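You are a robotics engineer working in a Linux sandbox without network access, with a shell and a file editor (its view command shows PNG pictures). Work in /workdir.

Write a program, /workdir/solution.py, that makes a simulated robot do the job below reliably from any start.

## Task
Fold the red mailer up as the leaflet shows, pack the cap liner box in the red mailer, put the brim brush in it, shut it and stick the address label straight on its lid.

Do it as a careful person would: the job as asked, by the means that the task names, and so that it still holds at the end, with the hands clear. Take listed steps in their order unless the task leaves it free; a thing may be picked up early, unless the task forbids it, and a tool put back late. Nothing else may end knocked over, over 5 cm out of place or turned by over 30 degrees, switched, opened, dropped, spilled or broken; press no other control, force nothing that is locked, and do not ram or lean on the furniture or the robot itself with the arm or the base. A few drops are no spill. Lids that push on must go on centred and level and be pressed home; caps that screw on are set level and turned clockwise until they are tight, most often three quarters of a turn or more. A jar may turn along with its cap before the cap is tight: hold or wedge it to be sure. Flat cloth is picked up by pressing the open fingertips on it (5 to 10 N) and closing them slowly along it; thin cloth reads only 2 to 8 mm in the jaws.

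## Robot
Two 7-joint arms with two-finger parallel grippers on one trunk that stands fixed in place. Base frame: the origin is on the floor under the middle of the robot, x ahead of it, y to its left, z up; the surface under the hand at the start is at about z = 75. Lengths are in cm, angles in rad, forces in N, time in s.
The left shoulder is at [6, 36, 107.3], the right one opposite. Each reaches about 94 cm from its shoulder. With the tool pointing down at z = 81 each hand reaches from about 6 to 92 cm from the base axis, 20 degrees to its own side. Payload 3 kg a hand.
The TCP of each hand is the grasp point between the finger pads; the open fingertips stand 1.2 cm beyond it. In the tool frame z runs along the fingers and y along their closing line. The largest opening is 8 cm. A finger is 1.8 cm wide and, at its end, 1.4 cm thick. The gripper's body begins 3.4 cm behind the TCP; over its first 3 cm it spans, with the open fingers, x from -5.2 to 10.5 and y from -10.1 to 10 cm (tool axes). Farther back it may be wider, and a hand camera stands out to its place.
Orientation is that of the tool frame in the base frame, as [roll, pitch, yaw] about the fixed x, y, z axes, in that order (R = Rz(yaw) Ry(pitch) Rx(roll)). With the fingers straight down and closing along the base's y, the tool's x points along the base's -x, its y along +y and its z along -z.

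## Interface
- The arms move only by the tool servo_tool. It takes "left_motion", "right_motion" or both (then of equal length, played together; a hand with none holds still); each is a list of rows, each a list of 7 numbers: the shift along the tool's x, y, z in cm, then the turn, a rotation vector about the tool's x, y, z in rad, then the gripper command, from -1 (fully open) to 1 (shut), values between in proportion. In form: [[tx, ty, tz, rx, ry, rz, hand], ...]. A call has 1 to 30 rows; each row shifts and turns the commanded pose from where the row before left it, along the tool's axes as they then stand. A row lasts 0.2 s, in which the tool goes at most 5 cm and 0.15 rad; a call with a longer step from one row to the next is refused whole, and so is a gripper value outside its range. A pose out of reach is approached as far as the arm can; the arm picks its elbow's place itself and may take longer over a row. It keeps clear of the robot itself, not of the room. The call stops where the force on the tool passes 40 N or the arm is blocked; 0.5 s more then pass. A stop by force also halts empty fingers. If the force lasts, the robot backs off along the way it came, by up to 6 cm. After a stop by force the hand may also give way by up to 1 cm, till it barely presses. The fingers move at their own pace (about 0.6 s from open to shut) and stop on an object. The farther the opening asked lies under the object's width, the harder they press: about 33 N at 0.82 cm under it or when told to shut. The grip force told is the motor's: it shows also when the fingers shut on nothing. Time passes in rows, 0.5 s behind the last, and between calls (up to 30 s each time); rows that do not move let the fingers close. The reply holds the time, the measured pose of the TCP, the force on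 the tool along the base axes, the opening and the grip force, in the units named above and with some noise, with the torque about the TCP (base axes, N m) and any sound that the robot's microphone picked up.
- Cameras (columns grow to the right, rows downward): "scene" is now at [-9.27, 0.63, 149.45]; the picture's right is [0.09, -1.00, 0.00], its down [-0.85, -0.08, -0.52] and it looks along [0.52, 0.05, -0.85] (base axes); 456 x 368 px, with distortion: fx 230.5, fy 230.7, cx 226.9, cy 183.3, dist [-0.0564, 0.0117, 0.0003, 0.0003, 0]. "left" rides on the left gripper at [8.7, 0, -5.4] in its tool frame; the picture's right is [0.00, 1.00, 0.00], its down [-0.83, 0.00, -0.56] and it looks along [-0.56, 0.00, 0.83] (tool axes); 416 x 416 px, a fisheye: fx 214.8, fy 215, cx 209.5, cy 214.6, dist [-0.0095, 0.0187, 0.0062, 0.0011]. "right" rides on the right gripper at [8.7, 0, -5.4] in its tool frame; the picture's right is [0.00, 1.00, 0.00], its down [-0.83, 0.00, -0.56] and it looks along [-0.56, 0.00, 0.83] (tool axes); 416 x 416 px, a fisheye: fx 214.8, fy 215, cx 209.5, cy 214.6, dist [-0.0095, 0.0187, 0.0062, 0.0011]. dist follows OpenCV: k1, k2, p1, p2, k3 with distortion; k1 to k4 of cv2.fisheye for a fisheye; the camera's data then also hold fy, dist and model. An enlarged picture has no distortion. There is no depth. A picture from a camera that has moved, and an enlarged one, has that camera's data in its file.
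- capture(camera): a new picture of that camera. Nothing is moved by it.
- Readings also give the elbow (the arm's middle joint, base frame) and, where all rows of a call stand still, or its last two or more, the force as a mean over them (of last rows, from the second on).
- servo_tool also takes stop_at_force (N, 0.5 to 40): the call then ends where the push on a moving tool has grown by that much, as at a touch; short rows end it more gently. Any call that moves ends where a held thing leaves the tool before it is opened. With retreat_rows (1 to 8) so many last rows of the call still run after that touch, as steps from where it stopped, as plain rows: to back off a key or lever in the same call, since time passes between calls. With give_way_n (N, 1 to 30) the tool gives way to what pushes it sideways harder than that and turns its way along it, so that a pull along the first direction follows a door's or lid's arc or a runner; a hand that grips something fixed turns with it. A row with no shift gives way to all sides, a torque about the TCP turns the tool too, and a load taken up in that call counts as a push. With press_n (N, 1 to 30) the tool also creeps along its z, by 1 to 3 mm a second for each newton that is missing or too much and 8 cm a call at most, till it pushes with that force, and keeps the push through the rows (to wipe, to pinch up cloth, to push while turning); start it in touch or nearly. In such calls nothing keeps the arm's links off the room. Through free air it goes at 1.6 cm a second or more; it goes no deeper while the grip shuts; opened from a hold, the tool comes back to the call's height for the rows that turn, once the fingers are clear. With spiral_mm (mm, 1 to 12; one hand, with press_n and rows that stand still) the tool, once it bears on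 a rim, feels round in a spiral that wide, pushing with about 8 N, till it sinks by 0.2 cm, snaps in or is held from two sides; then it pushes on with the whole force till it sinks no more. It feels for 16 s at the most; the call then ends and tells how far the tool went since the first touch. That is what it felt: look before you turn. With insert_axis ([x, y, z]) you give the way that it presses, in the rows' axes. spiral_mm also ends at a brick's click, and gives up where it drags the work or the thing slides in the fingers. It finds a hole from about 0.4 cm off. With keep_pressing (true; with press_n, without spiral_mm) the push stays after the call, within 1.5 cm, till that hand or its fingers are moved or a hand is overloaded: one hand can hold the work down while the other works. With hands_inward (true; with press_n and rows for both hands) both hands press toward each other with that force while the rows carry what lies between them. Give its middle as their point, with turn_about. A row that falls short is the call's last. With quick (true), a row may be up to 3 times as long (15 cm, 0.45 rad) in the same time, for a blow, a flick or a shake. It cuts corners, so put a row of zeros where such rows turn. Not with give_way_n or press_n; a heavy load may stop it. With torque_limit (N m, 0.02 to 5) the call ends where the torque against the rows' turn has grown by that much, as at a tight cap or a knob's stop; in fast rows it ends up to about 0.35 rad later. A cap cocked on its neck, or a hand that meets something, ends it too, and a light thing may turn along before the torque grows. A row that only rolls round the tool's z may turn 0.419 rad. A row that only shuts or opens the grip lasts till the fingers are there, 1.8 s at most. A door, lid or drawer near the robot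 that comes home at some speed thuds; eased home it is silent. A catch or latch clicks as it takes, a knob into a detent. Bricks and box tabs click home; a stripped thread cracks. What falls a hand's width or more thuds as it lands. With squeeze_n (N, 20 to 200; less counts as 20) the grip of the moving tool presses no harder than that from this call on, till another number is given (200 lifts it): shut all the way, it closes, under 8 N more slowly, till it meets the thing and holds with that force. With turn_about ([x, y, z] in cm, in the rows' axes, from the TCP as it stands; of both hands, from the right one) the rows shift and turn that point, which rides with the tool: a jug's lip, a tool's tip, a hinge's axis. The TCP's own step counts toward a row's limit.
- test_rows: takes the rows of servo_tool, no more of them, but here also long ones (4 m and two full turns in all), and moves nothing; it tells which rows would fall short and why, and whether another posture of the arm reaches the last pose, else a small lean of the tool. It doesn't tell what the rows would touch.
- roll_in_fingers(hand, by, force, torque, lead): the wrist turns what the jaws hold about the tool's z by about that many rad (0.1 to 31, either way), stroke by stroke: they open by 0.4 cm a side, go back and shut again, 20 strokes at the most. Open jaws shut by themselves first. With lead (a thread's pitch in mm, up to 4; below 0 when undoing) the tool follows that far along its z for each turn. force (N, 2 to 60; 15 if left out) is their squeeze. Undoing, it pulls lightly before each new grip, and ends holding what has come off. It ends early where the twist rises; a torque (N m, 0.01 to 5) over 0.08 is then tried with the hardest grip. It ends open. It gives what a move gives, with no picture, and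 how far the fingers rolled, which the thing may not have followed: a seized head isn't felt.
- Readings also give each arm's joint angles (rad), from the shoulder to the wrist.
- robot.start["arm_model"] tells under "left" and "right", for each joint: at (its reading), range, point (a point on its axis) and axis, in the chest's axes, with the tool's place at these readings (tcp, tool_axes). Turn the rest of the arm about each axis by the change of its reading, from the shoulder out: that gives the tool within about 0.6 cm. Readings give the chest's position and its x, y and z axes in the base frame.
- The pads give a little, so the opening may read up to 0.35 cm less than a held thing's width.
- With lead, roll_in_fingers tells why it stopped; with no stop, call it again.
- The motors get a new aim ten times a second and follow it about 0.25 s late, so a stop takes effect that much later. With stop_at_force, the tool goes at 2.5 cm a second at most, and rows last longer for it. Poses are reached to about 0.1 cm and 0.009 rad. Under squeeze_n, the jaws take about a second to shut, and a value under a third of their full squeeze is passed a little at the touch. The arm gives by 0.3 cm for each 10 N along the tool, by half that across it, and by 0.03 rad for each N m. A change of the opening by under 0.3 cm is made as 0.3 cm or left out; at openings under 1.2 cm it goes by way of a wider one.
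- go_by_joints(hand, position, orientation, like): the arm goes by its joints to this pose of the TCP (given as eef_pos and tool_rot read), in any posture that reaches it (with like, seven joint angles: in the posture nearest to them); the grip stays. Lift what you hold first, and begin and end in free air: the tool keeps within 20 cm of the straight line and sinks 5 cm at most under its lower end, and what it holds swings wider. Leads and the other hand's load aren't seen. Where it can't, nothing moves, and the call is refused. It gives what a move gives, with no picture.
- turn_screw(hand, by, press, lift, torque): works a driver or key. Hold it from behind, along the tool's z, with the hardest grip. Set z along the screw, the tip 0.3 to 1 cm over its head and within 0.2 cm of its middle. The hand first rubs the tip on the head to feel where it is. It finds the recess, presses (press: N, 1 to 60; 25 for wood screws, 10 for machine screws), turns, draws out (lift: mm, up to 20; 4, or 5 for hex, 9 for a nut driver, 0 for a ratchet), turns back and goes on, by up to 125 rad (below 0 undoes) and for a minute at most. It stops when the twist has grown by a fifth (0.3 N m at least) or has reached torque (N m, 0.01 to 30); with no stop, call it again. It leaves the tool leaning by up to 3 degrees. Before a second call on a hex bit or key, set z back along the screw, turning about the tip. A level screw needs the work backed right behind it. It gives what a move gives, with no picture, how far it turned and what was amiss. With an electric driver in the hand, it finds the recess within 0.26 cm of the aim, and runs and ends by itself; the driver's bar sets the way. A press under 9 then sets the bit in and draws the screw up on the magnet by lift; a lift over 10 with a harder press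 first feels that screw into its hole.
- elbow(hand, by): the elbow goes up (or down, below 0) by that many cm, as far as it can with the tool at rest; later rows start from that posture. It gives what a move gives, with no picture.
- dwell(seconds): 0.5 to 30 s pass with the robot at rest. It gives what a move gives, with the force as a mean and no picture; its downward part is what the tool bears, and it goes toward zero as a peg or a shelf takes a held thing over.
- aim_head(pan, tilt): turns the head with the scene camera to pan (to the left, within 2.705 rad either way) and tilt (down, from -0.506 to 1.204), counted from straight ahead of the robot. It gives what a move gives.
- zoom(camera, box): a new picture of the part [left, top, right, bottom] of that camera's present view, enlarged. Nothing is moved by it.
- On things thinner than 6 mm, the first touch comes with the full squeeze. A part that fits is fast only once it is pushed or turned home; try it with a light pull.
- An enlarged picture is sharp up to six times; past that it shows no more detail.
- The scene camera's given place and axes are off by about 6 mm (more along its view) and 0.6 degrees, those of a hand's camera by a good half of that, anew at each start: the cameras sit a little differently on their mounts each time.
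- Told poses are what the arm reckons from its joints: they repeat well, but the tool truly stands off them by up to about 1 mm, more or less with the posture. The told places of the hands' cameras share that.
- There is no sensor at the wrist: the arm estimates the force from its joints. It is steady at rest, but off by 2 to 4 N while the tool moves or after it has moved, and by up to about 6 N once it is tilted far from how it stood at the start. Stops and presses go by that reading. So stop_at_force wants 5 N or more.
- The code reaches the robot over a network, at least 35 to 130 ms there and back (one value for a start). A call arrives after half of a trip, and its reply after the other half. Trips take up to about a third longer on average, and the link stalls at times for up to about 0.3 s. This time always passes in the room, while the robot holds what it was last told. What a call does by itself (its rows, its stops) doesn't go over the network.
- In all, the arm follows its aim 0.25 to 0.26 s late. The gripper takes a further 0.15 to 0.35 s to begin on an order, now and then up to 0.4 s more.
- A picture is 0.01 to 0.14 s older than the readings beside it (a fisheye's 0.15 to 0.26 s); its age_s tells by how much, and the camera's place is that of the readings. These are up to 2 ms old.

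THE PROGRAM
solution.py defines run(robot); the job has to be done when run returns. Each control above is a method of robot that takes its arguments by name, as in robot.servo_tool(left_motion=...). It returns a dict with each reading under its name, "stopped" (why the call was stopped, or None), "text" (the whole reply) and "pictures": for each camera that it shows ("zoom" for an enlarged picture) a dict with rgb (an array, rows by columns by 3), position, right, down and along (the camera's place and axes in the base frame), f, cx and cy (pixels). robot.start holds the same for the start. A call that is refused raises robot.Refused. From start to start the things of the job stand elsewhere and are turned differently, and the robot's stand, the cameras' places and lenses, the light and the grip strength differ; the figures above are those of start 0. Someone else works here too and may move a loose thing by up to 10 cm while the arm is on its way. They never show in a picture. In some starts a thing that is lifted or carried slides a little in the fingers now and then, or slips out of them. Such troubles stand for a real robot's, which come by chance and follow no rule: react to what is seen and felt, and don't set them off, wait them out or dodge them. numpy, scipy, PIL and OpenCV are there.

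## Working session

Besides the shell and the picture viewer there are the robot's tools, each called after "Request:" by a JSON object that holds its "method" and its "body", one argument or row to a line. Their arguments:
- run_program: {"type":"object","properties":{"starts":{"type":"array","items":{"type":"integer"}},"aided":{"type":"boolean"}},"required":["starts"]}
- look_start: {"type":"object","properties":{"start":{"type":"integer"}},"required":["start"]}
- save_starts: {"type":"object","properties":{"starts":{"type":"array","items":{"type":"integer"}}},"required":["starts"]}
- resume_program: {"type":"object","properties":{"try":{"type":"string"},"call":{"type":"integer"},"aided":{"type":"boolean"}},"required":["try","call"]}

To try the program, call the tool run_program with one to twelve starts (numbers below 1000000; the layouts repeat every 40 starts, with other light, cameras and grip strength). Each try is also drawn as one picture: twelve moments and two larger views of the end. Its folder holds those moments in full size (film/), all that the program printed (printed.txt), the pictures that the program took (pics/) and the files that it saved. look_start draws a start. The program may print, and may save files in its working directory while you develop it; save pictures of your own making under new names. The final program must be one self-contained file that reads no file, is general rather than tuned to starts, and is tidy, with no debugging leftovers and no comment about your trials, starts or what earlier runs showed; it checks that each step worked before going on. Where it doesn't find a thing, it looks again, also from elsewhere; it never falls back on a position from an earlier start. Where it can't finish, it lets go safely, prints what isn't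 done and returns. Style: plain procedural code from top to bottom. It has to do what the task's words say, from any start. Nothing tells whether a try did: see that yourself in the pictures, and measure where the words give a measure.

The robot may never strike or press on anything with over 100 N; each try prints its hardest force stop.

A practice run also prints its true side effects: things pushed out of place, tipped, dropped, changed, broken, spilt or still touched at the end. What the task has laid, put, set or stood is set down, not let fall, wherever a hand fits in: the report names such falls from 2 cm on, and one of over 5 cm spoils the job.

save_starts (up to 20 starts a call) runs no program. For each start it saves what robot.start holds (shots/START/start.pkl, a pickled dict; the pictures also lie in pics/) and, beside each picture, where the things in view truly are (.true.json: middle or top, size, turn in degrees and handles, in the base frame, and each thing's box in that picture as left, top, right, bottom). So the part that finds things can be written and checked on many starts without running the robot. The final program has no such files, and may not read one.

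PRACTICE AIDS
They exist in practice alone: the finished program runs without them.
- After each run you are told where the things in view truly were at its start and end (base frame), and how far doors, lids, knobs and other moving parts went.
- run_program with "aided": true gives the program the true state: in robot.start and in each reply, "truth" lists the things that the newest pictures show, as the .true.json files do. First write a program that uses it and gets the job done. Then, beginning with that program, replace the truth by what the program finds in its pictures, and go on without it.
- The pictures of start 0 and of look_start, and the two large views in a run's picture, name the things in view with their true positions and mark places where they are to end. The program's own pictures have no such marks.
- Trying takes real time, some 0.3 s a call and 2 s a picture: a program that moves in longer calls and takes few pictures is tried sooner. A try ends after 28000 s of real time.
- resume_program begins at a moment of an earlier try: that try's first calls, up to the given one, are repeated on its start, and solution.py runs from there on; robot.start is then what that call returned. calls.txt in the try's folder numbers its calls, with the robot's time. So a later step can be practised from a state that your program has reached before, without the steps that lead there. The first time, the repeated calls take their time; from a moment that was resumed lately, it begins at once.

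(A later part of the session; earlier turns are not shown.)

View /workdir/m.png

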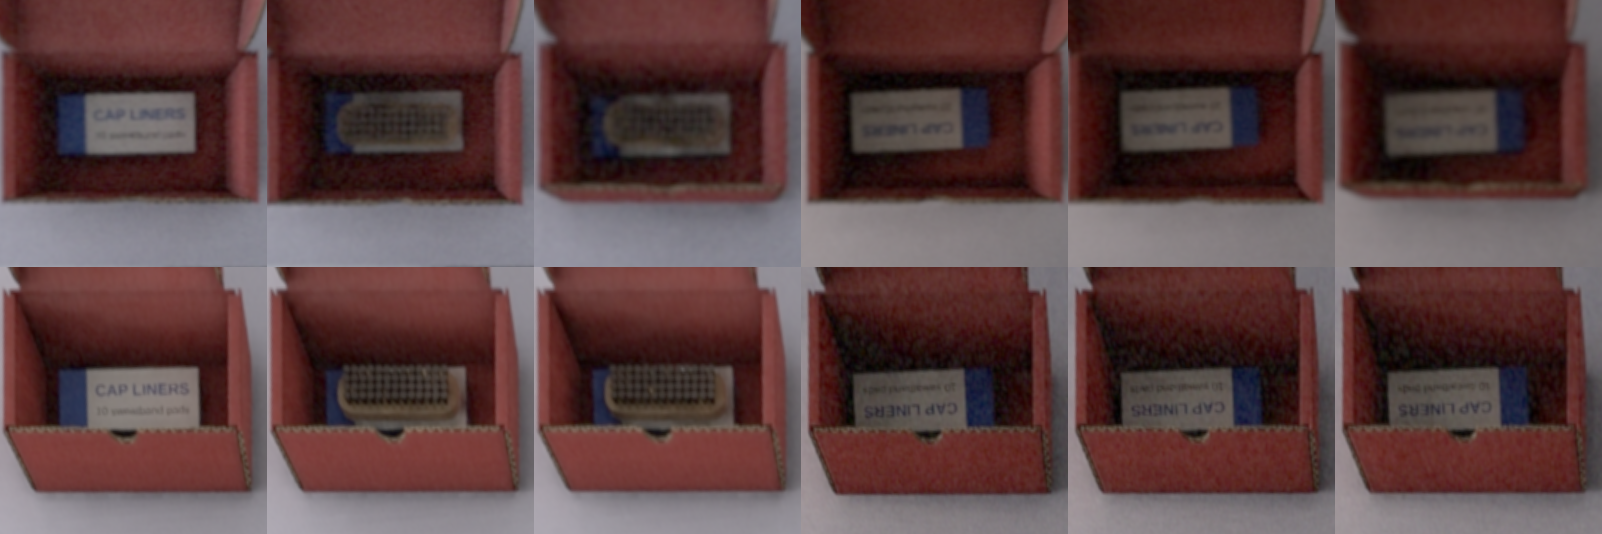

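```bash
cd /workdir/src; wc -l *.py; cat mk; cat a_core.py
```

```text
  238 a_core.py
  180 b_find.py
  380 b_see.py
  583 c_fold.py
  295 d_pack.py
  101 dry.py
   70 y_truth.py
  143 z_dev.py
 1990 total
#!/bin/bash
cd /workdir/src; cat a_core.py b_see.py b_find.py c_fold.py d_pack.py z_dev.py "$@" > ../solution.py; python -m py_compile ../solution.py
"""Fold the red mailer, pack the liner box and the brush, shut it and label it.

Lengths are in cm and angles in degrees unless they go to the robot. The mailer's
frame lies on the table under the middle of its base: x to the right as seen from
its front wall, y toward its lid, z up.
"""
import re

import cv2
import numpy as np
from scipy.spatial.transform import Rotation

TABLE = 75.0
HANDS = ("left", "right")
SIGN = {"left": -1, "right": 1}
OTHER = {"left": "right", "right": "left"}
SHOULDER = {"left": np.array([6.0, 36.0]), "right": np.array([6.0, -36.0])}
DOWN = (0, 0, -1)

S = {}  # the robot, the state of its hands and what is known about the scene


class Setback(Exception):
    """A step went wrong, and may be tried again from a fresh look."""


class Unfinished(Exception):
    """The job cannot be carried on."""


def check(condition, trouble):
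    if not condition:
        raise Setback(trouble)


# ---------------------------------------------------------------- geometry

def sind(a):
    return np.sin(np.radians(a))


def cosd(a):
    return np.cos(np.radians(a))


def unit(v):
    return np.asarray(v, float) / np.linalg.norm(v)


def spin(axis, angle):
    return Rotation.from_rotvec(unit(axis) * np.radians(angle)).as_matrix()


def pose(place, axes=np.eye(3)):
    T = np.eye(4)
    T[:3, :3], T[:3, 3] = axes, place
    return T


def level(x, y, yaw, z=TABLE):
    return pose([x, y, z], spin([0, 0, 1], yaw))


def yaw_of(T):
    return np.degrees(np.arctan2(T[1, 0], T[0, 0]))


def apply(T, points):
    return np.asarray(points, float) @ T[:3, :3].T + T[:3, 3]


def between(A, B, share):
    twist = Rotation.from_matrix(A[:3, :3].T @ B[:3, :3]).as_rotvec()
    return pose(A[:3, 3] + share * (B[:3, 3] - A[:3, 3]),
                A[:3, :3] @ Rotation.from_rotvec(share * twist).as_matrix())


def gap(A, B):
    """Distance (cm) and turn (rad) between two poses."""
    return (np.linalg.norm(A[:3, 3] - B[:3, 3]),
            Rotation.from_matrix(A[:3, :3].T @ B[:3, :3]).magnitude())


def tool(tips, along, closing, frame=None):
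    """Tool pose from the fingertips' place, the fingers' direction and their closing line.

    All are given in the mailer's frame unless another is named. The hand's camera
    comes to lie on the side of closing x along.
    """
    z = unit(along)
    x = unit(np.cross(closing, z))
    T = pose(np.asarray(tips, float) - 1.2 * z, np.column_stack([x, np.cross(z, x), z]))
    return (S["mailer"] if frame is None else frame) @ T


def raised(T, height):
    return pose([0, 0, height]) @ T


def shifted(T, offset):
    """T moved along the mailer's axes."""
    return pose(S["mailer"][:3, :3] @ offset) @ T


def drawn_back(T, length):
    return T @ pose([0, 0, -length])


def leaned(T, angle):
    """T turned about the fingertips so that the wrist goes toward the camera's side."""
    return T @ pose([0, 0, 1.2], spin([0, 1, 0], -angle)) @ pose([0, 0, -1.2])


# ---------------------------------------------------------------- moving the hands

def read(reply):
    for hand in HANDS:
        axes = Rotation.from_euler("xyz", reply[hand + "_tool_rot"]).as_matrix()
        S["at"][hand] = pose(reply[hand + "_eef_pos"], axes)
        S["force"][hand] = np.array(reply[hand + "_wrist_force"], float)
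        S["width"][hand] = reply[hand + "_width"]
        S["elbow"][hand] = np.array(reply[hand + "_elbow"], float)
    S["clicks"] += "click" in reply["text"]
    S["last"] = reply  #dev


def aim(hand):
    return S["aim"][hand]


def wait(seconds):
    read(S["robot"].dwell(seconds=seconds))
    for hand in HANDS:
        load = np.linalg.norm(S["force"][hand])
        if load < 5 and max(np.divide(gap(S["at"][hand], aim(hand)), (0.15 + 0.03 * load, 0.03))) > 1:
            say(f"  drift {hand}", fmt(gap(S["at"][hand], aim(hand)), 3), S["last"]["time"])  #dev
            S["aim"][hand] = S["at"][hand]


def into_rows(ways, step, turn):
    """Cuts the hands' ways into equally many (pose, opening) rows."""
    last = {hand: (aim(hand), S["opening"][hand]) for hand in ways}
    rows = {hand: [] for hand in ways}
    for i in range(max(map(len, ways.values()))):
        goal = {}
        for hand, way in ways.items():
            point = way[min(i, len(way) - 1)]
            goal[hand] = point if isinstance(point, tuple) else (point, last[hand][1])
        size = max(max(np.divide(gap(last[hand][0], goal[hand][0]), (step, turn))) for hand in ways)
        count = max(1, int(np.ceil(size - 1e-6)))
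        for hand in ways:
            (A, a), (B, b) = last[hand], goal[hand]
            rows[hand] += [(between(A, B, k / count), a + (b - a) * k / count) for k in range(1, count + 1)]
        last = goal
    return rows


def move(ways, step=4.0, turn=0.145, retries=1, **options):
    """Takes each hand named along its list of poses or (pose, opening) pairs.

    step and turn are the most it does in one row. After a stop it goes on as
    often as retries allows.
    """
    while True:
        rows = into_rows(ways, step, turn)
        motions = {}
        for hand in rows:
            motions[hand + "_motion"] = []
            for T, opening in rows[hand][:30]:
                D = np.linalg.inv(aim(hand)) @ T
                grip = np.clip(1 - opening / 4, -1, 1)
                row = [*D[:3, 3], *Rotation.from_matrix(D[:3, :3]).as_rotvec(), grip]
                motions[hand + "_motion"].append([float(v) for v in row])
                S["aim"][hand], S["opening"][hand] = T, opening
        reply = S["robot"].servo_tool(**motions, **options)
        read(reply)
        heard(reply)  #dev
        missed = False
        for hand in HANDS:
            short = any(key.startswith(hand + " hand") for key in reply)
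            if reply["stopped"] or short:
                missed |= short and max(np.divide(gap(S["at"][hand], aim(hand)), (1.5, 0.1))) > 1
                S["aim"][hand] = S["at"][hand]
        done = 30
        if reply["stopped"]:
            retries -= 1
            row = re.search(r"row (\d+)", reply["stopped"])
            done = int(row.group(1)) - 1 if row else 0
        check(retries >= 0 and not missed, reply["stopped"] or "a hand could not go its way")
        ways = {hand: rows[hand][done:] for hand in rows}
        if not any(ways.values()):
            return


def go(hand, *way, **options):
    move({hand: list(way)}, **options)


def jaws(hand, opening, rows=1, **options):
    go(hand, *[(aim(hand), opening)] * rows, **options)


def travel(hand, T, opening, lift=3.0, **options):
    """Up, over and down to T; a long turn goes with the camera toward the robot."""
    A = aim(hand)
    height = max(A[2, 3], T[2, 3]) + lift
    way = [raised(A, height - A[2, 3]), raised(T, height - T[2, 3]), T]
    if gap(A, T)[1] > 1.9:
        way.insert(1, tool([*(A[:2, 3] + T[:2, 3]) / 2, height - 1.2], DOWN, [0, 1, 0], np.eye(4)))
    go(hand, *[(P, opening) for P in way], step=4.5, **options)


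def lift_off(hand, height):
    go(hand, *[raised(aim(hand), z) for z in (0.4, 0.9, 1.8, height)], step=3)


def let_go(hand, opening=3.0):
    jaws(hand, opening)
    go(hand, drawn_back(aim(hand), 5), step=3)


def within_reach(hand, T):
    """T moved toward or away from the shoulder till the arm gets there with ease."""
    out = T[:2, 3] - SHOULDER[hand]
    distance = np.linalg.norm(out)
    return pose([*(out * (np.clip(distance, 40, 75) / distance - 1)), 0]) @ T


def parked(hand, y=-5, z=21):
    """Beside the mailer and above it, with the camera looking in at it."""
    s = SIGN[hand]
    T = tool([19 * s, y, z], DOWN, [0, -s, 0], level(*S["mailer"][:2, 3], np.clip(yaw_of(S["mailer"]), -125, -55)))
    return pose([max(45 - T[0, 3], 0), 0, 0]) @ T


def park(*hands):
    move({hand: [raised(aim(hand), 4), (parked(hand), 8)] for hand in hands})
```

```bash
cd /workdir/src; cat b_see.py
```

```text
# ---------------------------------------------------------------- cameras

def project(view, points):
    """The pixels at which a view shows points of the base frame."""
    local = (points - view["frame"][:3, 3]) @ view["frame"][:3, :3]
    if view["fisheye"] is None:
        scale = 1 / np.maximum(local[..., 2], 1)
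    else:
        radial = np.hypot(local[..., 0], local[..., 1]) + 1e-9
        angle = np.minimum(np.arctan2(radial, local[..., 2]), 1.6)
        scale = angle * np.polyval([*view["fisheye"][::-1], 1], angle ** 2) / radial
    return local[..., :2] * scale[..., None] * view["focal"] + view["centre"]


def sample(image, pixels, outside=0):
    flat = pixels.reshape(-1, 2).astype(np.float32)
    padded = np.resize(flat, (len(flat) // 1000 + 1, 1000, 2))
    values = cv2.remap(image, padded, None, cv2.INTER_LINEAR, borderValue=(outside,) * 3)
    return values.reshape(-1, *image.shape[2:])[:len(flat)].reshape(pixels.shape[:-1] + image.shape[2:])


def robot_balls(hand, own_camera):
    """Centres and radii of balls that cover an arm, or just the fingers for its own camera."""
    half = S["width"][hand] / 2
    balls = [(0, s * (half + y), z, r) for s in (-1, 1) for y, z, r in
             ((0.7, 0.6, 1.2), (0.8, -0.6, 1.3), (1.4, -1.6, 1.5), (1.6, -3, 1.6))]
    if not own_camera:
        balls += [(0, y, z, 3.2) for y in np.linspace(-8, 8, 7) for z in (-5.8, -9)]
        balls += [(9.4, 0, -6.5, 3.4), (5, 0, -8, 3), (-3.5, 0, -7, 3), (0, 0, -14, 6.5), (0, 0, -19.5, 8)]
    balls = np.array(balls)
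    centres, radii = apply(S["at"][hand], balls[:, :3]), balls[:, 3]
    if not own_camera:
        wrist, elbow = apply(S["at"][hand], [0, 0, -25]), S["elbow"][hand]
        links = [np.linspace(wrist, elbow, 10), np.linspace(elbow, [*SHOULDER[hand], 107], 7)]
        centres, radii = np.vstack([centres, *links]), np.r_[radii, [9.5] * 17]
    return centres, radii


def prepare(camera, picture):
    """A view: a picture with its corrected camera, its red parts and the parts that the robot hides."""
    frame = pose(picture["position"], np.column_stack([picture[k] for k in ("right", "down", "along")]))
    rgb = cv2.GaussianBlur(picture["rgb"].astype(np.float32), (0, 0), 0.7)
    view = dict(camera=camera, frame=frame @ S["correction"][camera], rgb=rgb, fisheye=picture.get("dist") if camera in HANDS else None,
                focal=np.array([picture["f"], picture.get("fy", picture["f"])]), centre=np.array([picture["cx"], picture["cy"]]))
    r, g, b = cv2.split(cv2.GaussianBlur(rgb, (0, 0), 0.7))
    view["red"] = np.float32(r > 0.92 * (g + b) + 3)
    view["redness"] = rgb[..., 0] - 1.25 * rgb[..., 1]
    blind = np.zeros(rgb.shape[:2], np.float32)
    if camera in HANDS:
        rows, columns = np.indices(blind.shape)
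        blind[(np.hypot(columns - picture["cx"], rows - picture["cy"]) > 1.08 * picture["f"])
              | (rows > picture["cy"] + 0.6 * picture["f"])] = 1
    for hand in HANDS:
        centres, radii = robot_balls(hand, hand == camera)
        local = apply(np.linalg.inv(view["frame"]), centres)
        reach = local[:, 2] if camera == "scene" else np.linalg.norm(local, axis=1)
        for pixel, radius, distance in zip(project(view, centres)[local[:, 2] > 2], radii[local[:, 2] > 2], reach[local[:, 2] > 2]):
            cv2.circle(blind, tuple(map(int, pixel)), int(1.05 * picture["f"] * radius / distance), 1, -1)
    view["blind"] = blind
    return view


# ---------------------------------------------------------------- the mailer's shape

def oblong(x0, x1, y0, y1):
    return [(x0, y0), (x1, y0), (x1, y1), (x0, y1)]


def blank_panels():
    """name: (parent, a point on its hinge, the hinge's direction, outline), all in the flat blank."""
    tuck = [(6.8, 20.46), (6.8, 24.3), (6.2, 25.6), (4.8, 26.1)]
    panels = {
        "base": (None, (0, 0), (1, 0), oblong(-8.32, 8.32, -4.9, 4.9)),
        "front": ("base", (0, -4.9), (-1, 0), oblong(-8.15, 8.15, -11, -4.9)),
        "back": ("base", (0, 4.9), (1, 0), oblong(-8.15, 8.15, 4.9, 11)),
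        "lid": ("back", (0, 11), (1, 0), oblong(-7.35, 7.35, 11, 20.46)),
        "tuck": ("lid", (0, 20.46), (1, 0), tuck + [(-x, y) for x, y in tuck[::-1]]),
    }
    ear = [(8, 5.25), (12.2, 5.25), (12.55, 5.6), (12.55, 9.3), (10.1, 10.75), (8, 10.85)]
    wing = [(7.2, 11.3), (8.6, 11.75), (10.1, 12.8), (11.4, 14), (12.5, 15.4), (12.5, 18.1), (7.2, 19.9)]
    for side, s in SIGN.items():
        for name, parent, outline in (
                ("front ear", "front", [(x, -y) for x, y in ear]), ("back ear", "back", ear), ("wing", "lid", wing),
                ("outer", "base", oblong(8.32, 14.43, -5.07, 5.07)), ("top", side + " outer", oblong(14.43, 15.1, -4.65, 4.65)),
                ("inner", side + " top", [(15.1, -4.62), (21.1, -4.35), (21.1, 4.35), (15.1, 4.62)])):
            panels[f"{side} {name}"] = (parent, (s * outline[0][0], 0), (0, -s), [(s * x, y) for x, y in outline])
    return panels


def rim(outline):
    """Points along an outline, anticlockwise, and its direction at each of them."""
    corners = np.array(outline, float)
    if cv2.contourArea(np.float32(corners), True) < 0:
        corners = corners[::-1]
    points, directions = [], []
    for a, b in zip(corners, np.roll(corners, -1, 0)):
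        count = int(np.linalg.norm(b - a) / 0.6) + 1
        points += [(*(a + (b - a) * k / count), 0) for k in range(count)]
        directions += [(*unit(b - a), 0)] * count
    return np.array(points), np.array(directions)


PANELS = blank_panels()
HINGES = list(PANELS)[1:]
RIMS = {name: rim(panel[3]) for name, panel in PANELS.items()}
CARD = 0.3


def panel_frames(mailer, fold):
    """For each panel, the pose that takes it from the flat blank to where it is."""
    frames = {"base": mailer}
    for name in HINGES:
        parent, point, axis, _ = PANELS[name]
        turn, point = cv2.Rodrigues(np.radians(fold[name]) * np.array([*axis, 0.0]))[0], np.array([*point, CARD / 2])
        frames[name] = frames[parent] @ pose(point - turn @ point, turn)
    return frames


def faces(view, frames):
    """For each panel, the rim of the face that a view sees, and which face that is (1: the inner one)."""
    for name, T in frames.items():
        side = 1 if (view["frame"][:3, 3] - T[:3, 3]) @ T[:3, 2] > CARD / 2 else -1
        yield name, apply(T, RIMS[name][0] + [0, 0, CARD * (side > 0)]), side


def silhouette(view, rims):
    drawn = np.zeros(view["red"].shape, np.uint8)
    pixels = np.int32(16 * project(view, np.vstack(rims)).clip(-2000, 2000))
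    for polygon in np.split(pixels, np.cumsum([len(points) for points in rims])[:-1]):
        cv2.fillPoly(drawn, [polygon], 1, shift=4)
    return drawn


# ---------------------------------------------------------------- fitting the shape to the pictures

def unpack(state):
    """The mailer's pose and folds from a vector of x, y, yaw and the hinges' angles."""
    return level(*state[:3]), dict(zip(HINGES, state[3:]))


def mismatch(views, state):
    """The area (cm2, as a mean over the views) where the drawn mailer and the red in the pictures differ."""
    frames, area = panel_frames(*unpack(state)), 0
    for view in views:
        drawn = silhouette(view, [points for _, points, _ in faces(view, frames)])
        area += (view["stake"] + np.vdot(drawn, view["cost"])) / len(views)
    return area


def search_pose(views, state, reach, turn):
    """The pose within reach (cm) and turn (degrees) at which the mailer covers the red best."""
    inside = []
    for name, T in panel_frames(np.eye(4), unpack(state)[1]).items():
        corners = RIMS[name][0][::max(len(RIMS[name][0]) // 5, 1)]
        inside += [] if name.endswith("top") else list(apply(T, 0.8 * corners + 0.2 * corners.mean(0)))
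    steps = np.arange(-reach, reach + 0.1, 1.5)
    places = np.array([(state[0] + x, state[1] + y, TABLE) for x in steps for y in steps])
    reds = [np.where(view["blind"] > 0, np.float32(0.6), view["red"]) for view in views]
    trials = []
    for yaw in state[2] + np.arange(-turn, turn + 1, 8):
        points = places[:, None] + np.array(inside) @ spin([0, 0, 1], yaw).T
        score = sum(sample(red, project(view, points), 0.6).mean(1) for view, red in zip(views, reds))
        trials += [np.r_[places[k, :2], yaw, state[3:]] for k in np.argsort(-score)[:4]]
    return min(trials, key=lambda trial: mismatch(views, trial))


def misfit(views, state, expected):
    return mismatch(views, state) + 0.04 * np.abs(state - expected)[3:].sum()


def descend(views, state, expected):
    """Changes the pose and the folds one by one for as long as that makes the drawing more like the pictures."""
    sizes = np.array([1.2, 1.2, 5] + [6 if name in ("back", "lid") else 0 if name.endswith("top") else 16 for name in HINGES])
    least = misfit(views, state, expected)
    for scale in (1, 1, 0.5, 0.5, 0.25):
        for k in np.flatnonzero(sizes):
            for step in (scale * sizes[k], -scale * sizes[k]):
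                moved = False
                while (lower := misfit(views, trial := state + step * np.eye(len(state))[k], expected)) < least - 0.05:
                    state, least, moved = trial, lower, True
                if moved:
                    break
    return state


def search_folds(views, state, expected):
    """Tries the folds over their whole range, group by group."""
    groups = [(("back", "lid", "tuck"), [(back, lid, tuck) for back in (0, 20, 40, 60, 75, 90)
                                         for lid in (range(-60, 91, 15) if back > 70 else [0]) for tuck in (0, 55, 88)]),
              (("front",), [(angle,) for angle in range(0, 91, 15)])]
    for side in HANDS:
        groups += [([f"{side} {part}" for part in ("outer", "top", "inner")],
                    [(outer, bend, bend) for outer in range(0, 91, 15) for bend in range(0, 91, 15)])]
        groups += [([f"{side} {part}"], [(angle,) for angle in range(-15, 91, 15)]) for part in ("front ear", "back ear", "wing")]
    for names, choices in groups * 2:
        trials = np.tile(state, (len(choices) + 1, 1))
        trials[1:, [3 + HINGES.index(name) for name in names]] = choices
        state = min(trials, key=lambda trial: misfit(views, trial, expected))
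    return state


def outline_points(view, frames, reach):
    """Points on the drawn mailer's outline, their panels, and the way out of the outline in the picture."""
    seen = list(faces(view, frames))
    drawn = silhouette(view, [points for _, points, _ in seen]).astype(np.float32)
    points = np.vstack([points for _, points, _ in seen])
    along = np.vstack([side * RIMS[name][1] @ frames[name][:3, :3].T for name, _, side in seen])
    points = points + 0.2 * np.vstack([RIMS[name][1] @ frames[name][:3, :3].T for name, _, _ in seen])
    owners = np.repeat(np.arange(len(seen)), [len(rim_points) for _, rim_points, _ in seen])
    pixels = project(view, points)
    tangent = project(view, points + 0.05 * along) - pixels
    length = np.linalg.norm(tangent, axis=1)
    out = tangent[:, ::-1] * [-1, 1] / (length[:, None] + 1e-9)
    keep = (length > 0.05) & (sample(drawn, pixels - 2.5 * out) > 0.9)
    for offset in (1.8, 3.5):
        keep &= sample(drawn, pixels + offset * out) < 0.1
    for offset in (-reach, 0, reach):
        keep &= sample(view["blind"], pixels + offset * out, 1) < 0.5
    return points[keep], owners[keep], pixels[keep], out[keep]


def edge_offsets(view, pixels, out, reach):
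    """How far out from each pixel the red ends (NaN where it does not)."""
    offsets = np.arange(-reach - 2, reach + 2.1, 0.5)
    line = pixels[:, None] + offsets[:, None] * out[:, None]
    aside = out[:, None, ::-1] * [-1, 1]
    redness = sum(sample(view["redness"], line + k * aside) for k in (-1, 0, 1)) / 3
    red = sample(view["red"], line)
    fall = redness[:, 3:-5] - redness[:, 5:-3]
    worth = fall * (red[:, :-8] > 0.5) * (red[:, 8:] < 0.5) / (1 + (offsets[4:-4] / reach) ** 2)
    rows, best = np.arange(len(pixels)), worth.argmax(1).clip(1, fall.shape[1] - 2)
    before, peak, after = (fall[rows, best + k] for k in (-1, 0, 1))
    nudge = (0.25 * (after - before) / np.maximum(2 * peak - before - after, 1e-3)).clip(-0.5, 0.5)
    return np.where(worth[rows, best] > 3, offsets[4:-4][best] + nudge, np.nan)


def carried_by():
    """Row: a panel. Column: a hinge. True where that hinge moves that panel."""
    moved = np.zeros((len(PANELS), len(HINGES)), bool)
    for row, name in enumerate(PANELS):
        while name != "base":
            moved[row, HINGES.index(name)], name = True, PANELS[name][0]
    return moved


def fit_edges(views, state, expected, calibrate=False):
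    """Fits the mailer's outline to the edges of the red. With calibrate, the cameras' mounts are fitted too.

    Returns the state and the share of the outline that was found where it is drawn.
    """
    cameras, count, moved = list(S["correction"]), len(state), carried_by()
    hinge_spread = [1.0 if calibrate else 4 if name.endswith("top") else 10 for name in HINGES]
    mount_spread = [(0.6 if camera == "scene" else 0.35) if calibrate else 0.04 for camera in cameras for _ in range(6)]
    spread = np.r_[3, 3, 10, hinge_spread, mount_spread, [0.4] * len(views)]
    values = np.r_[state, np.zeros(len(spread) - count)]
    prior = np.r_[state[:3], expected[3:], values[count:]]
    for reach in (12, 12, 8, 8, 5, 3, 3, 3) if calibrate else (7, 5, 4, 3, 3):
        frames = panel_frames(*unpack(values[:count]))
        pivots = np.array([apply(frames[name], [*PANELS[name][1], CARD / 2]) for name in HINGES])
        axes = np.array([frames[name][:3, :2] @ PANELS[name][2] for name in HINGES])
        mounts = [pose(m[:3], cv2.Rodrigues(np.radians(m[3:]))[0]) for m in values[count:count + 18].reshape(3, 6)]
        slopes, misses = [], []
        for k, view in enumerate(views):
            c = cameras.index(view["camera"])
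            view = dict(view, frame=view["frame"] @ mounts[c])
            points, owners, pixels, out = outline_points(view, frames, reach)
            pull = np.stack([((project(view, points + 0.01 * axis) - pixels) * out).sum(1) / 0.01 for axis in np.eye(3)], 1)
            slope = np.zeros((len(points), len(values)))
            slope[:, :2], slope[:, 2] = pull[:, :2], np.radians(np.cross(points - frames["base"][:3, 3], pull)[:, 2])
            slope[:, 3:count] = np.radians((np.cross(points[:, None] - pivots, pull[:, None]) * axes).sum(2)) * moved[owners]
            lever = np.radians(np.cross(points - view["frame"][:3, 3], pull))
            slope[:, count + 6 * c:count + 6 * c + 6] = -np.hstack([pull @ view["frame"][:3, :3], lever @ view["frame"][:3, :3]])
            slope[:, count + 18 + k] = 1
            noise = np.hypot(0.6, 0.1 * np.linalg.norm(pull, axis=1))
            slopes.append(slope / noise[:, None])
            misses.append((edge_offsets(view, pixels, out, reach) - values[count + 18 + k]) / noise)
        slope, miss = np.vstack(slopes), np.concatenate(misses)
        weight = np.nan_to_num(0.3 / (1 + (miss / (reach / 3)) ** 2))
        normal = (slope.T * weight) @ slope + np.diag(spread ** -2.0)
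        values += np.linalg.solve(normal, slope.T @ (weight * np.nan_to_num(miss)) + (prior - values) / spread ** 2)
    if calibrate:
        for camera, mount in zip(cameras, mounts):
            S["correction"][camera] = S["correction"][camera] @ mount
    S["fit"] = values[count:], len(miss)  #dev
    return values[:count], (np.abs(miss) < 2).sum() / max(len(miss), 120)


def weigh_pixels(views, state):
    """Notes in each view what a pixel that is wrongly drawn or left out counts for."""
    middle = apply(level(*state[:3]), [0, 3, 4])
    for view in views:
        area = (max(np.linalg.norm(view["frame"][:3, 3] - middle), 12) / view["focal"][0]) ** 2 * (1 - view["blind"])
        view["stake"] = (area * view["red"]).sum()
        view["cost"] = (area * np.where(view["red"] > 0, -1, 0.7)).astype(np.float32)


def best_fit(views, starts, expected):
    fits = [fit_edges(views, start, expected) for start in starts]
    return min(fits, key=lambda fit: misfit(views, fit[0], expected) - 30 * fit[1])


# ---------------------------------------------------------------- looking at the mailer

def hand_view(hand):
    return prepare(hand, S["robot"].capture(camera=hand)["pictures"][hand])


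def scene_view(middle, radius):
    """An enlarged view from the head of what lies within radius of middle."""
    whole = S["scene"]
    size = np.array(whole["red"].shape[::-1])
    half = min(whole["focal"][0] * radius / np.linalg.norm(whole["frame"][:3, 3] - middle), size.min() / 2)
    centre = project(whole, np.asarray(middle, float)).clip(half, size - half)
    box = [int(v) for v in (*(centre - half), *(centre + half))]
    return prepare("scene", S["robot"].zoom(camera="scene", box=box)["pictures"]["zoom"])


def mailer_views():
    wait(0.5)
    return [*map(hand_view, HANDS), scene_view(apply(S["mailer"], [0, 5, 3]), 28)]


def believed():
    return np.r_[S["mailer"][:2, 3], yaw_of(S["mailer"]), [S["fold"][name] for name in HINGES]]


def look():
    """Finds the mailer and its folds anew, near where they are thought to be. Returns the views."""
    views, expected = mailer_views(), believed()
    weigh_pixels(views, expected)
    state, share = best_fit(views, [expected, descend(views, expected, expected)], expected)
    if share < 0.78:
        found = search_pose(views, expected, 13.5, 32)
        state, share = best_fit(views, [state, descend(views, found, expected)], expected)
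    seen(views, state, share)  #dev
    check(share > 0.65, "the mailer is not seen as it was expected")
    S["mailer"], S["fold"] = unpack(state)
    return views


def folded(ranges):
    return all(low < S["fold"][name] < high for name, (low, high) in ranges.items())


def moved_from(before, now, distance, turn):
    return gap(before, now)[0] > distance or gap(before, now)[1] > np.radians(turn)


def look_before_touching():
    before = S["mailer"]
    look()
    check(not moved_from(before, S["mailer"], 1.0, 5), "the mailer has been moved")


def view_from_around(number):
    """Takes both hands to one of three pairs of viewpoints about the mailer, and looks."""
    ahead, aside, height, yaw = ((-10, 17, 30, 0), (-3, 20, 22, 45), (0, 22, 26, 90))[number]
    middle = apply(S["mailer"], [0, 3, 0])
    height = max(height, 33 * (S["fold"]["back"] > 20))
    move({hand: [(within_reach(hand, tool(middle + [ahead, -SIGN[hand] * aside, height], DOWN,
                                          spin([0, 0, 1], SIGN[hand] * yaw) @ [0, 1, 0], np.eye(4))), 8)] for hand in HANDS})
    return mailer_views()


def find_mailer():
    """Searches for the mailer in any pose and state, from one pair of viewpoints after another."""
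    for number in (2, 1, 0):
        views, expected = view_from_around(number), believed()
        weigh_pixels(views, expected)
        starts = [expected, search_pose(views, expected, 13.5, 32), search_pose(views, expected, 24, 180)]
        starts = [descend(views, search_folds(views, descend(views, start, expected), expected), expected) for start in starts]
        state = min(starts, key=lambda start: misfit(views, start, expected))
        state, share = fit_edges(views, state, state)
        seen(views, state, share)  #dev
        if share > 0.75:
            S["mailer"], S["fold"] = unpack(state)
            return
    raise Unfinished("the mailer cannot be made out")
```

```bash
cd /workdir/src; cat b_find.py
```

```text
# ---------------------------------------------------------------- the other things

WHITE, BLUE, DARK, WOOD, BARS = (95, 95, 90), (19, 31, 62), (24, 20, 19), (80, 60, 36), (66, 66, 66)
BOARD, TABLETOP, RED, FEEDER = (77, 71, 56), (75, 70, 76), (50, 18, 16), (31, 33, 36)


def block(length, width, top, bottom, colour, x=0.0, y=0.0):
    """A block as layers (x0, x1, y0, y1, depth under the thing's top, colour), the lowest first."""
    depths = np.linspace(bottom, top, int(np.ceil((bottom - top) / 0.3)) + 1)
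    return [(x - length / 2, x + length / 2, y - width / 2, y + width / 2, depth, colour) for depth in depths]


# The ways in which each thing can lie, the usual one first: its size and its layers.
LIES = {
    "liner": [((10.5, 4.5, 1.7), block(10.5, 4.5, 0, 1.7, BLUE) + block(8.3, 4.5, 0, 0, WHITE, x=1.1)),
              ((10.5, 4.5, 1.7), block(10.5, 4.5, 0, 1.7, BLUE))],
    "brush": [((9, 3.2, 1.8), block(8.8, 3.1, 1.0, 1.8, WOOD) + block(7.8, 2.3, 0, 1.0, DARK)),
              ((9, 3.2, 1.8), block(7.8, 2.3, 0.8, 1.8, DARK) + block(8.8, 3.1, 0, 0.8, WOOD)),
              ((9, 1.8, 3.2), block(7.8, 1.0, 0.4, 2.8, DARK, y=0.4) + block(8.8, 0.8, 0, 3.2, WOOD, y=-0.5))],
}
LABEL = ((6, 8.5, 0), block(6, 8.5, 0, 0, WHITE) + block(4.2, 1.9, 0, 0, BARS, y=-2.45))
LABEL_ON_FEEDER = (LABEL[0], block(12, 11.8, 0.5, 7.5, FEEDER, y=4) + block(10, 0.8, 0.1, 0.1, BARS, y=-1.5) + LABEL[1])


def painted(layers, ground, spots, slope):
    """The colours seen at spots in the plane of a thing's top, by rays that run on by slope for each cm down."""
    colours = np.tile(np.float32(ground), (len(spots), 1))
    for x0, x1, y0, y1, depth, colour in layers:
        x, y = (spots + depth * slope).T
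        colours[(x0 < x) & (x < x1) & (y0 < y) & (y < y1)] = colour
    return colours


def likeness(views, lie, ground, places, yaw, pitch):
    """How like the thing (from -1 to 1) the pictures are if its top is at each of the places."""
    (length, width, _), layers = lie
    xs, ys = (np.arange(pitch / 2, size / 2 + max(0.4 * width, 1.3), pitch) for size in (length, width))
    spots = np.array([(x, y) for x in np.r_[-xs, xs] for y in np.r_[-ys, ys]])
    axes = spin([0, 0, 1], yaw)[:, :2]
    points = places[:, None] + spots @ axes.T
    total, weight = 0, 0
    for view in views:
        ray = places.mean(0) - view["frame"][:3, 3]
        pixels = project(view, points)
        clear = 1 - sample(view["blind"], pixels, 1)[..., None]
        parts = []
        for colours in (sample(view["rgb"], pixels), painted(layers, ground, spots, ray @ axes / abs(ray[2]))):
            shades = np.sqrt(colours)
            parts.append(clear * (shades - (clear * shades).sum(1, keepdims=True) / (clear.sum(1, keepdims=True) + 1e-3)))
        both, seen, meant = (np.einsum("ijk,ijk->i", parts[a], parts[b]) for a, b in ((0, 1), (0, 0), (1, 1)))
        share = clear.mean((1, 2)) ** 3
        total, weight = total + share * both / np.sqrt((seen + 0.1 * meant) * meant + 1e-3), weight + share
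    return total / np.maximum(weight, 0.5)


def match(views, lie, ground, near, reach, turn):
    """The best pose of a thing's top in the plane of the pose near, within reach and turn of it, and its likeness."""
    views = [dict(view, frame=np.linalg.inv(near) @ view["frame"]) for view in views]
    guesses, coarse = [(0, np.zeros(3), 0)], max(lie[0][1] / 6, 0.8)
    for step, twist, pitch, kept in ((coarse, 10, coarse, 8), (0.4, 4, 0.6, 1), (0.12, 1.5, 0.25, 1), (0.04, 0.5, 0.2, 1)):
        steps, turns = (size * np.arange(-(span // size), span // size + 1) for span, size in ((reach, step), (turn, twist)))
        trials = []
        for _, place, yaw in guesses:
            places = place + np.array([(x, y, 0) for x in steps for y in steps])
            for angle in yaw + turns:
                scores = likeness(views, lie, ground, places, angle, pitch)
                trials.append((scores.max(), places[scores.argmax()], angle))
        guesses, reach, turn = sorted(trials, key=lambda trial: -trial[0])[:kept], 1.1 * step, 0.9 * twist
    score, place, yaw = guesses[0]
    return near @ pose(place, spin([0, 0, 1], yaw)), score


def ground_under(T):
    for ground, frame, half in (("mailer", S["mailer"], (8.3, 5)), ("board", S["feeder"] @ pose([0, -5.5, 0]), (7.5, 16.5))):
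        if (np.abs(apply(np.linalg.inv(frame), T[:3, 3])[:2]) < half).all():
            return ground
    return "table"


def find(name, views, reach, turn=180):
    """Finds the liner box or the brush near where it was, however and on whatever it lies."""
    grounds = {"board": (0.8, BOARD), "table": (0, TABLETOP), "mailer": (CARD, RED)}
    near, best = S[name], (0, None, None)
    for ground in sorted(grounds, key=lambda ground: ground != ground_under(near)):
        for size, layers in LIES[name]:
            height, colour = grounds[ground]
            if ground == "mailer" and name == "brush":
                height, layers = height + 1.7, block(10.5, 4.5, size[2], size[2], BARS) + layers
            if best[0] < 0.75:
                T, score = match(views, (size, layers), colour, level(*near[:2, 3], yaw_of(near), TABLE + height + size[2]), reach, turn)
                say("   match", name, ground, size, round(score, 2), ground_under(T))  #dev
                if score > best[0] and ground_under(T) == ground:
                    best = (score, T, size)
    found(name, *best[:2])  #dev
    if best[0] > 0.55:
        S[name], S["size"][name] = best[1:]
    return best[0] > 0.55


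def find_label(views, reach, turn=180):
    """Finds the label on its feeder, and by it the board that the feeder stands on."""
    T, score = match(views, LABEL_ON_FEEDER, BOARD, raised(S["feeder"], 0.18), reach, turn)
    found("label", score, T)  #dev
    if score > 0.66:
        S["feeder"] = raised(T, -0.18)
    return score > 0.66


def aside(hand):
    """A place from which a hand leaves the mailer and the board to the other one."""
    if hand == "left":
        return within_reach(hand, tool(S["mailer"][:3, 3] + [-4, 26, 26], DOWN, [1, 0, 0], np.eye(4)))
    return tool([S["edge"] + 4, S["board"] - 42, TABLE + 28], DOWN, [-1, 0, 0], np.eye(4))


def overlook(hand, place, height):
    """Looks straight down on a place with a hand's camera, and at it from the head."""
    T = tool([place[0], place[1] + 5 * SIGN[hand], TABLE + height], DOWN, [-SIGN[hand], 0, 0], np.eye(4))
    travel(hand, within_reach(hand, T), 8, 0)
    wait(0.5)
    return [hand_view(hand), scene_view(np.r_[place[:2], TABLE + 3], 20)]


def seek(name):
    """Looks for a thing where it was last, then from places around it. Returns the views that show it."""
    last = S["feeder" if name == "label" else name][:3, 3]
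    hand = "left" if last[1] > S["mailer"][1, 3] + 4 else "right"
    go(OTHER[hand], (aside(OTHER[hand]), 8))
    for offset, height, reach in (((0, 0, 0), 24, 12), ((-10, 0, 0), 32, 20), ((8, -SIGN[hand] * 10, 0), 32, 20)):
        views = overlook(hand, last + offset, height)
        if find_label(views, reach) if name == "label" else find(name, views, reach):
            return views
    raise Unfinished(f"the {name} cannot be found")


def table_edge(views):
    """The x at which most views show a long straight edge across the table's plane."""
    xs = np.arange(25, 60, 0.1)
    points = np.stack(np.meshgrid(xs, S["mailer"][1, 3] + np.arange(-40, 30.0), TABLE, indexing="ij"), -1)[:, :, 0]
    strength = np.zeros(len(xs) - 6)
    for view in views:
        pixels = project(view, points)
        shades = np.sqrt(sample(view["rgb"], pixels))
        shades[sample(np.maximum(view["blind"], view["red"]), pixels, 1) > 0] = np.nan
        rise = np.ma.masked_invalid(shades[6:] - shades[:-6])
        strength += np.sqrt(np.linalg.norm(np.ma.median(rise, 1).filled(0), axis=1)) * np.minimum(rise[..., 0].count(1) / 40, 1)
    return xs[3 + cv2.GaussianBlur(strength, (0, 0), 1.5).argmax()]


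def survey():
    """Finds the flat blank and fits the cameras' mounts on it, then the table's edge and the other things."""
    start = S["robot"].start["pictures"]
    S.update(mailer=level(58, 15, 0), fold=dict.fromkeys(HINGES, 0.0), size={})
    S["scene"] = prepare("scene", start["scene"])
    views = [S["scene"], *(prepare(hand, start[hand]) for hand in HANDS)]
    for _ in range(3):
        weigh_pixels(views, believed())
        S["mailer"] = unpack(search_pose(views, believed(), 27, 180))[0]
        S["correction"] = dict.fromkeys(S["correction"], np.eye(4))
        views = view_from_around(0) + view_from_around(1)[:2] + view_from_around(2)[:2]
        state, share = fit_edges(views, believed(), believed(), calibrate=True)
        seen(views, state, share)  #dev
        if share > 0.88:
            break
        views = mailer_views()
    else:
        raise Unfinished("the flat mailer cannot be found")
    S["mailer"] = unpack(state)[0]
    S["edge"] = table_edge([dict(view, frame=view["frame"] @ S["correction"][view["camera"]]) for view in views])

    S["feeder"] = level(S["edge"] + 21, S["mailer"][1, 3] - 38, 0, TABLE + 8.3)
    seek("label")
    corners = apply(S["feeder"], [(x, y, 0) for x in (-7.5, 7.5) for y in (-22, 11)])
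    left = corners[np.argsort(-corners[:, 1])[:2]]
    S["board"] = np.interp([S["edge"] + 1, S["edge"] + 19], *left[np.argsort(left[:, 0])].T[:2]).max()
    for name, ahead in (("liner", 11), ("brush", 18.4)):
        S[name], S["size"][name] = S["feeder"] @ pose([0, -ahead, -5.8]), LIES[name][0][0]
    say("edge", round(S["edge"], 2), "board", round(S["board"], 1))  #dev
```

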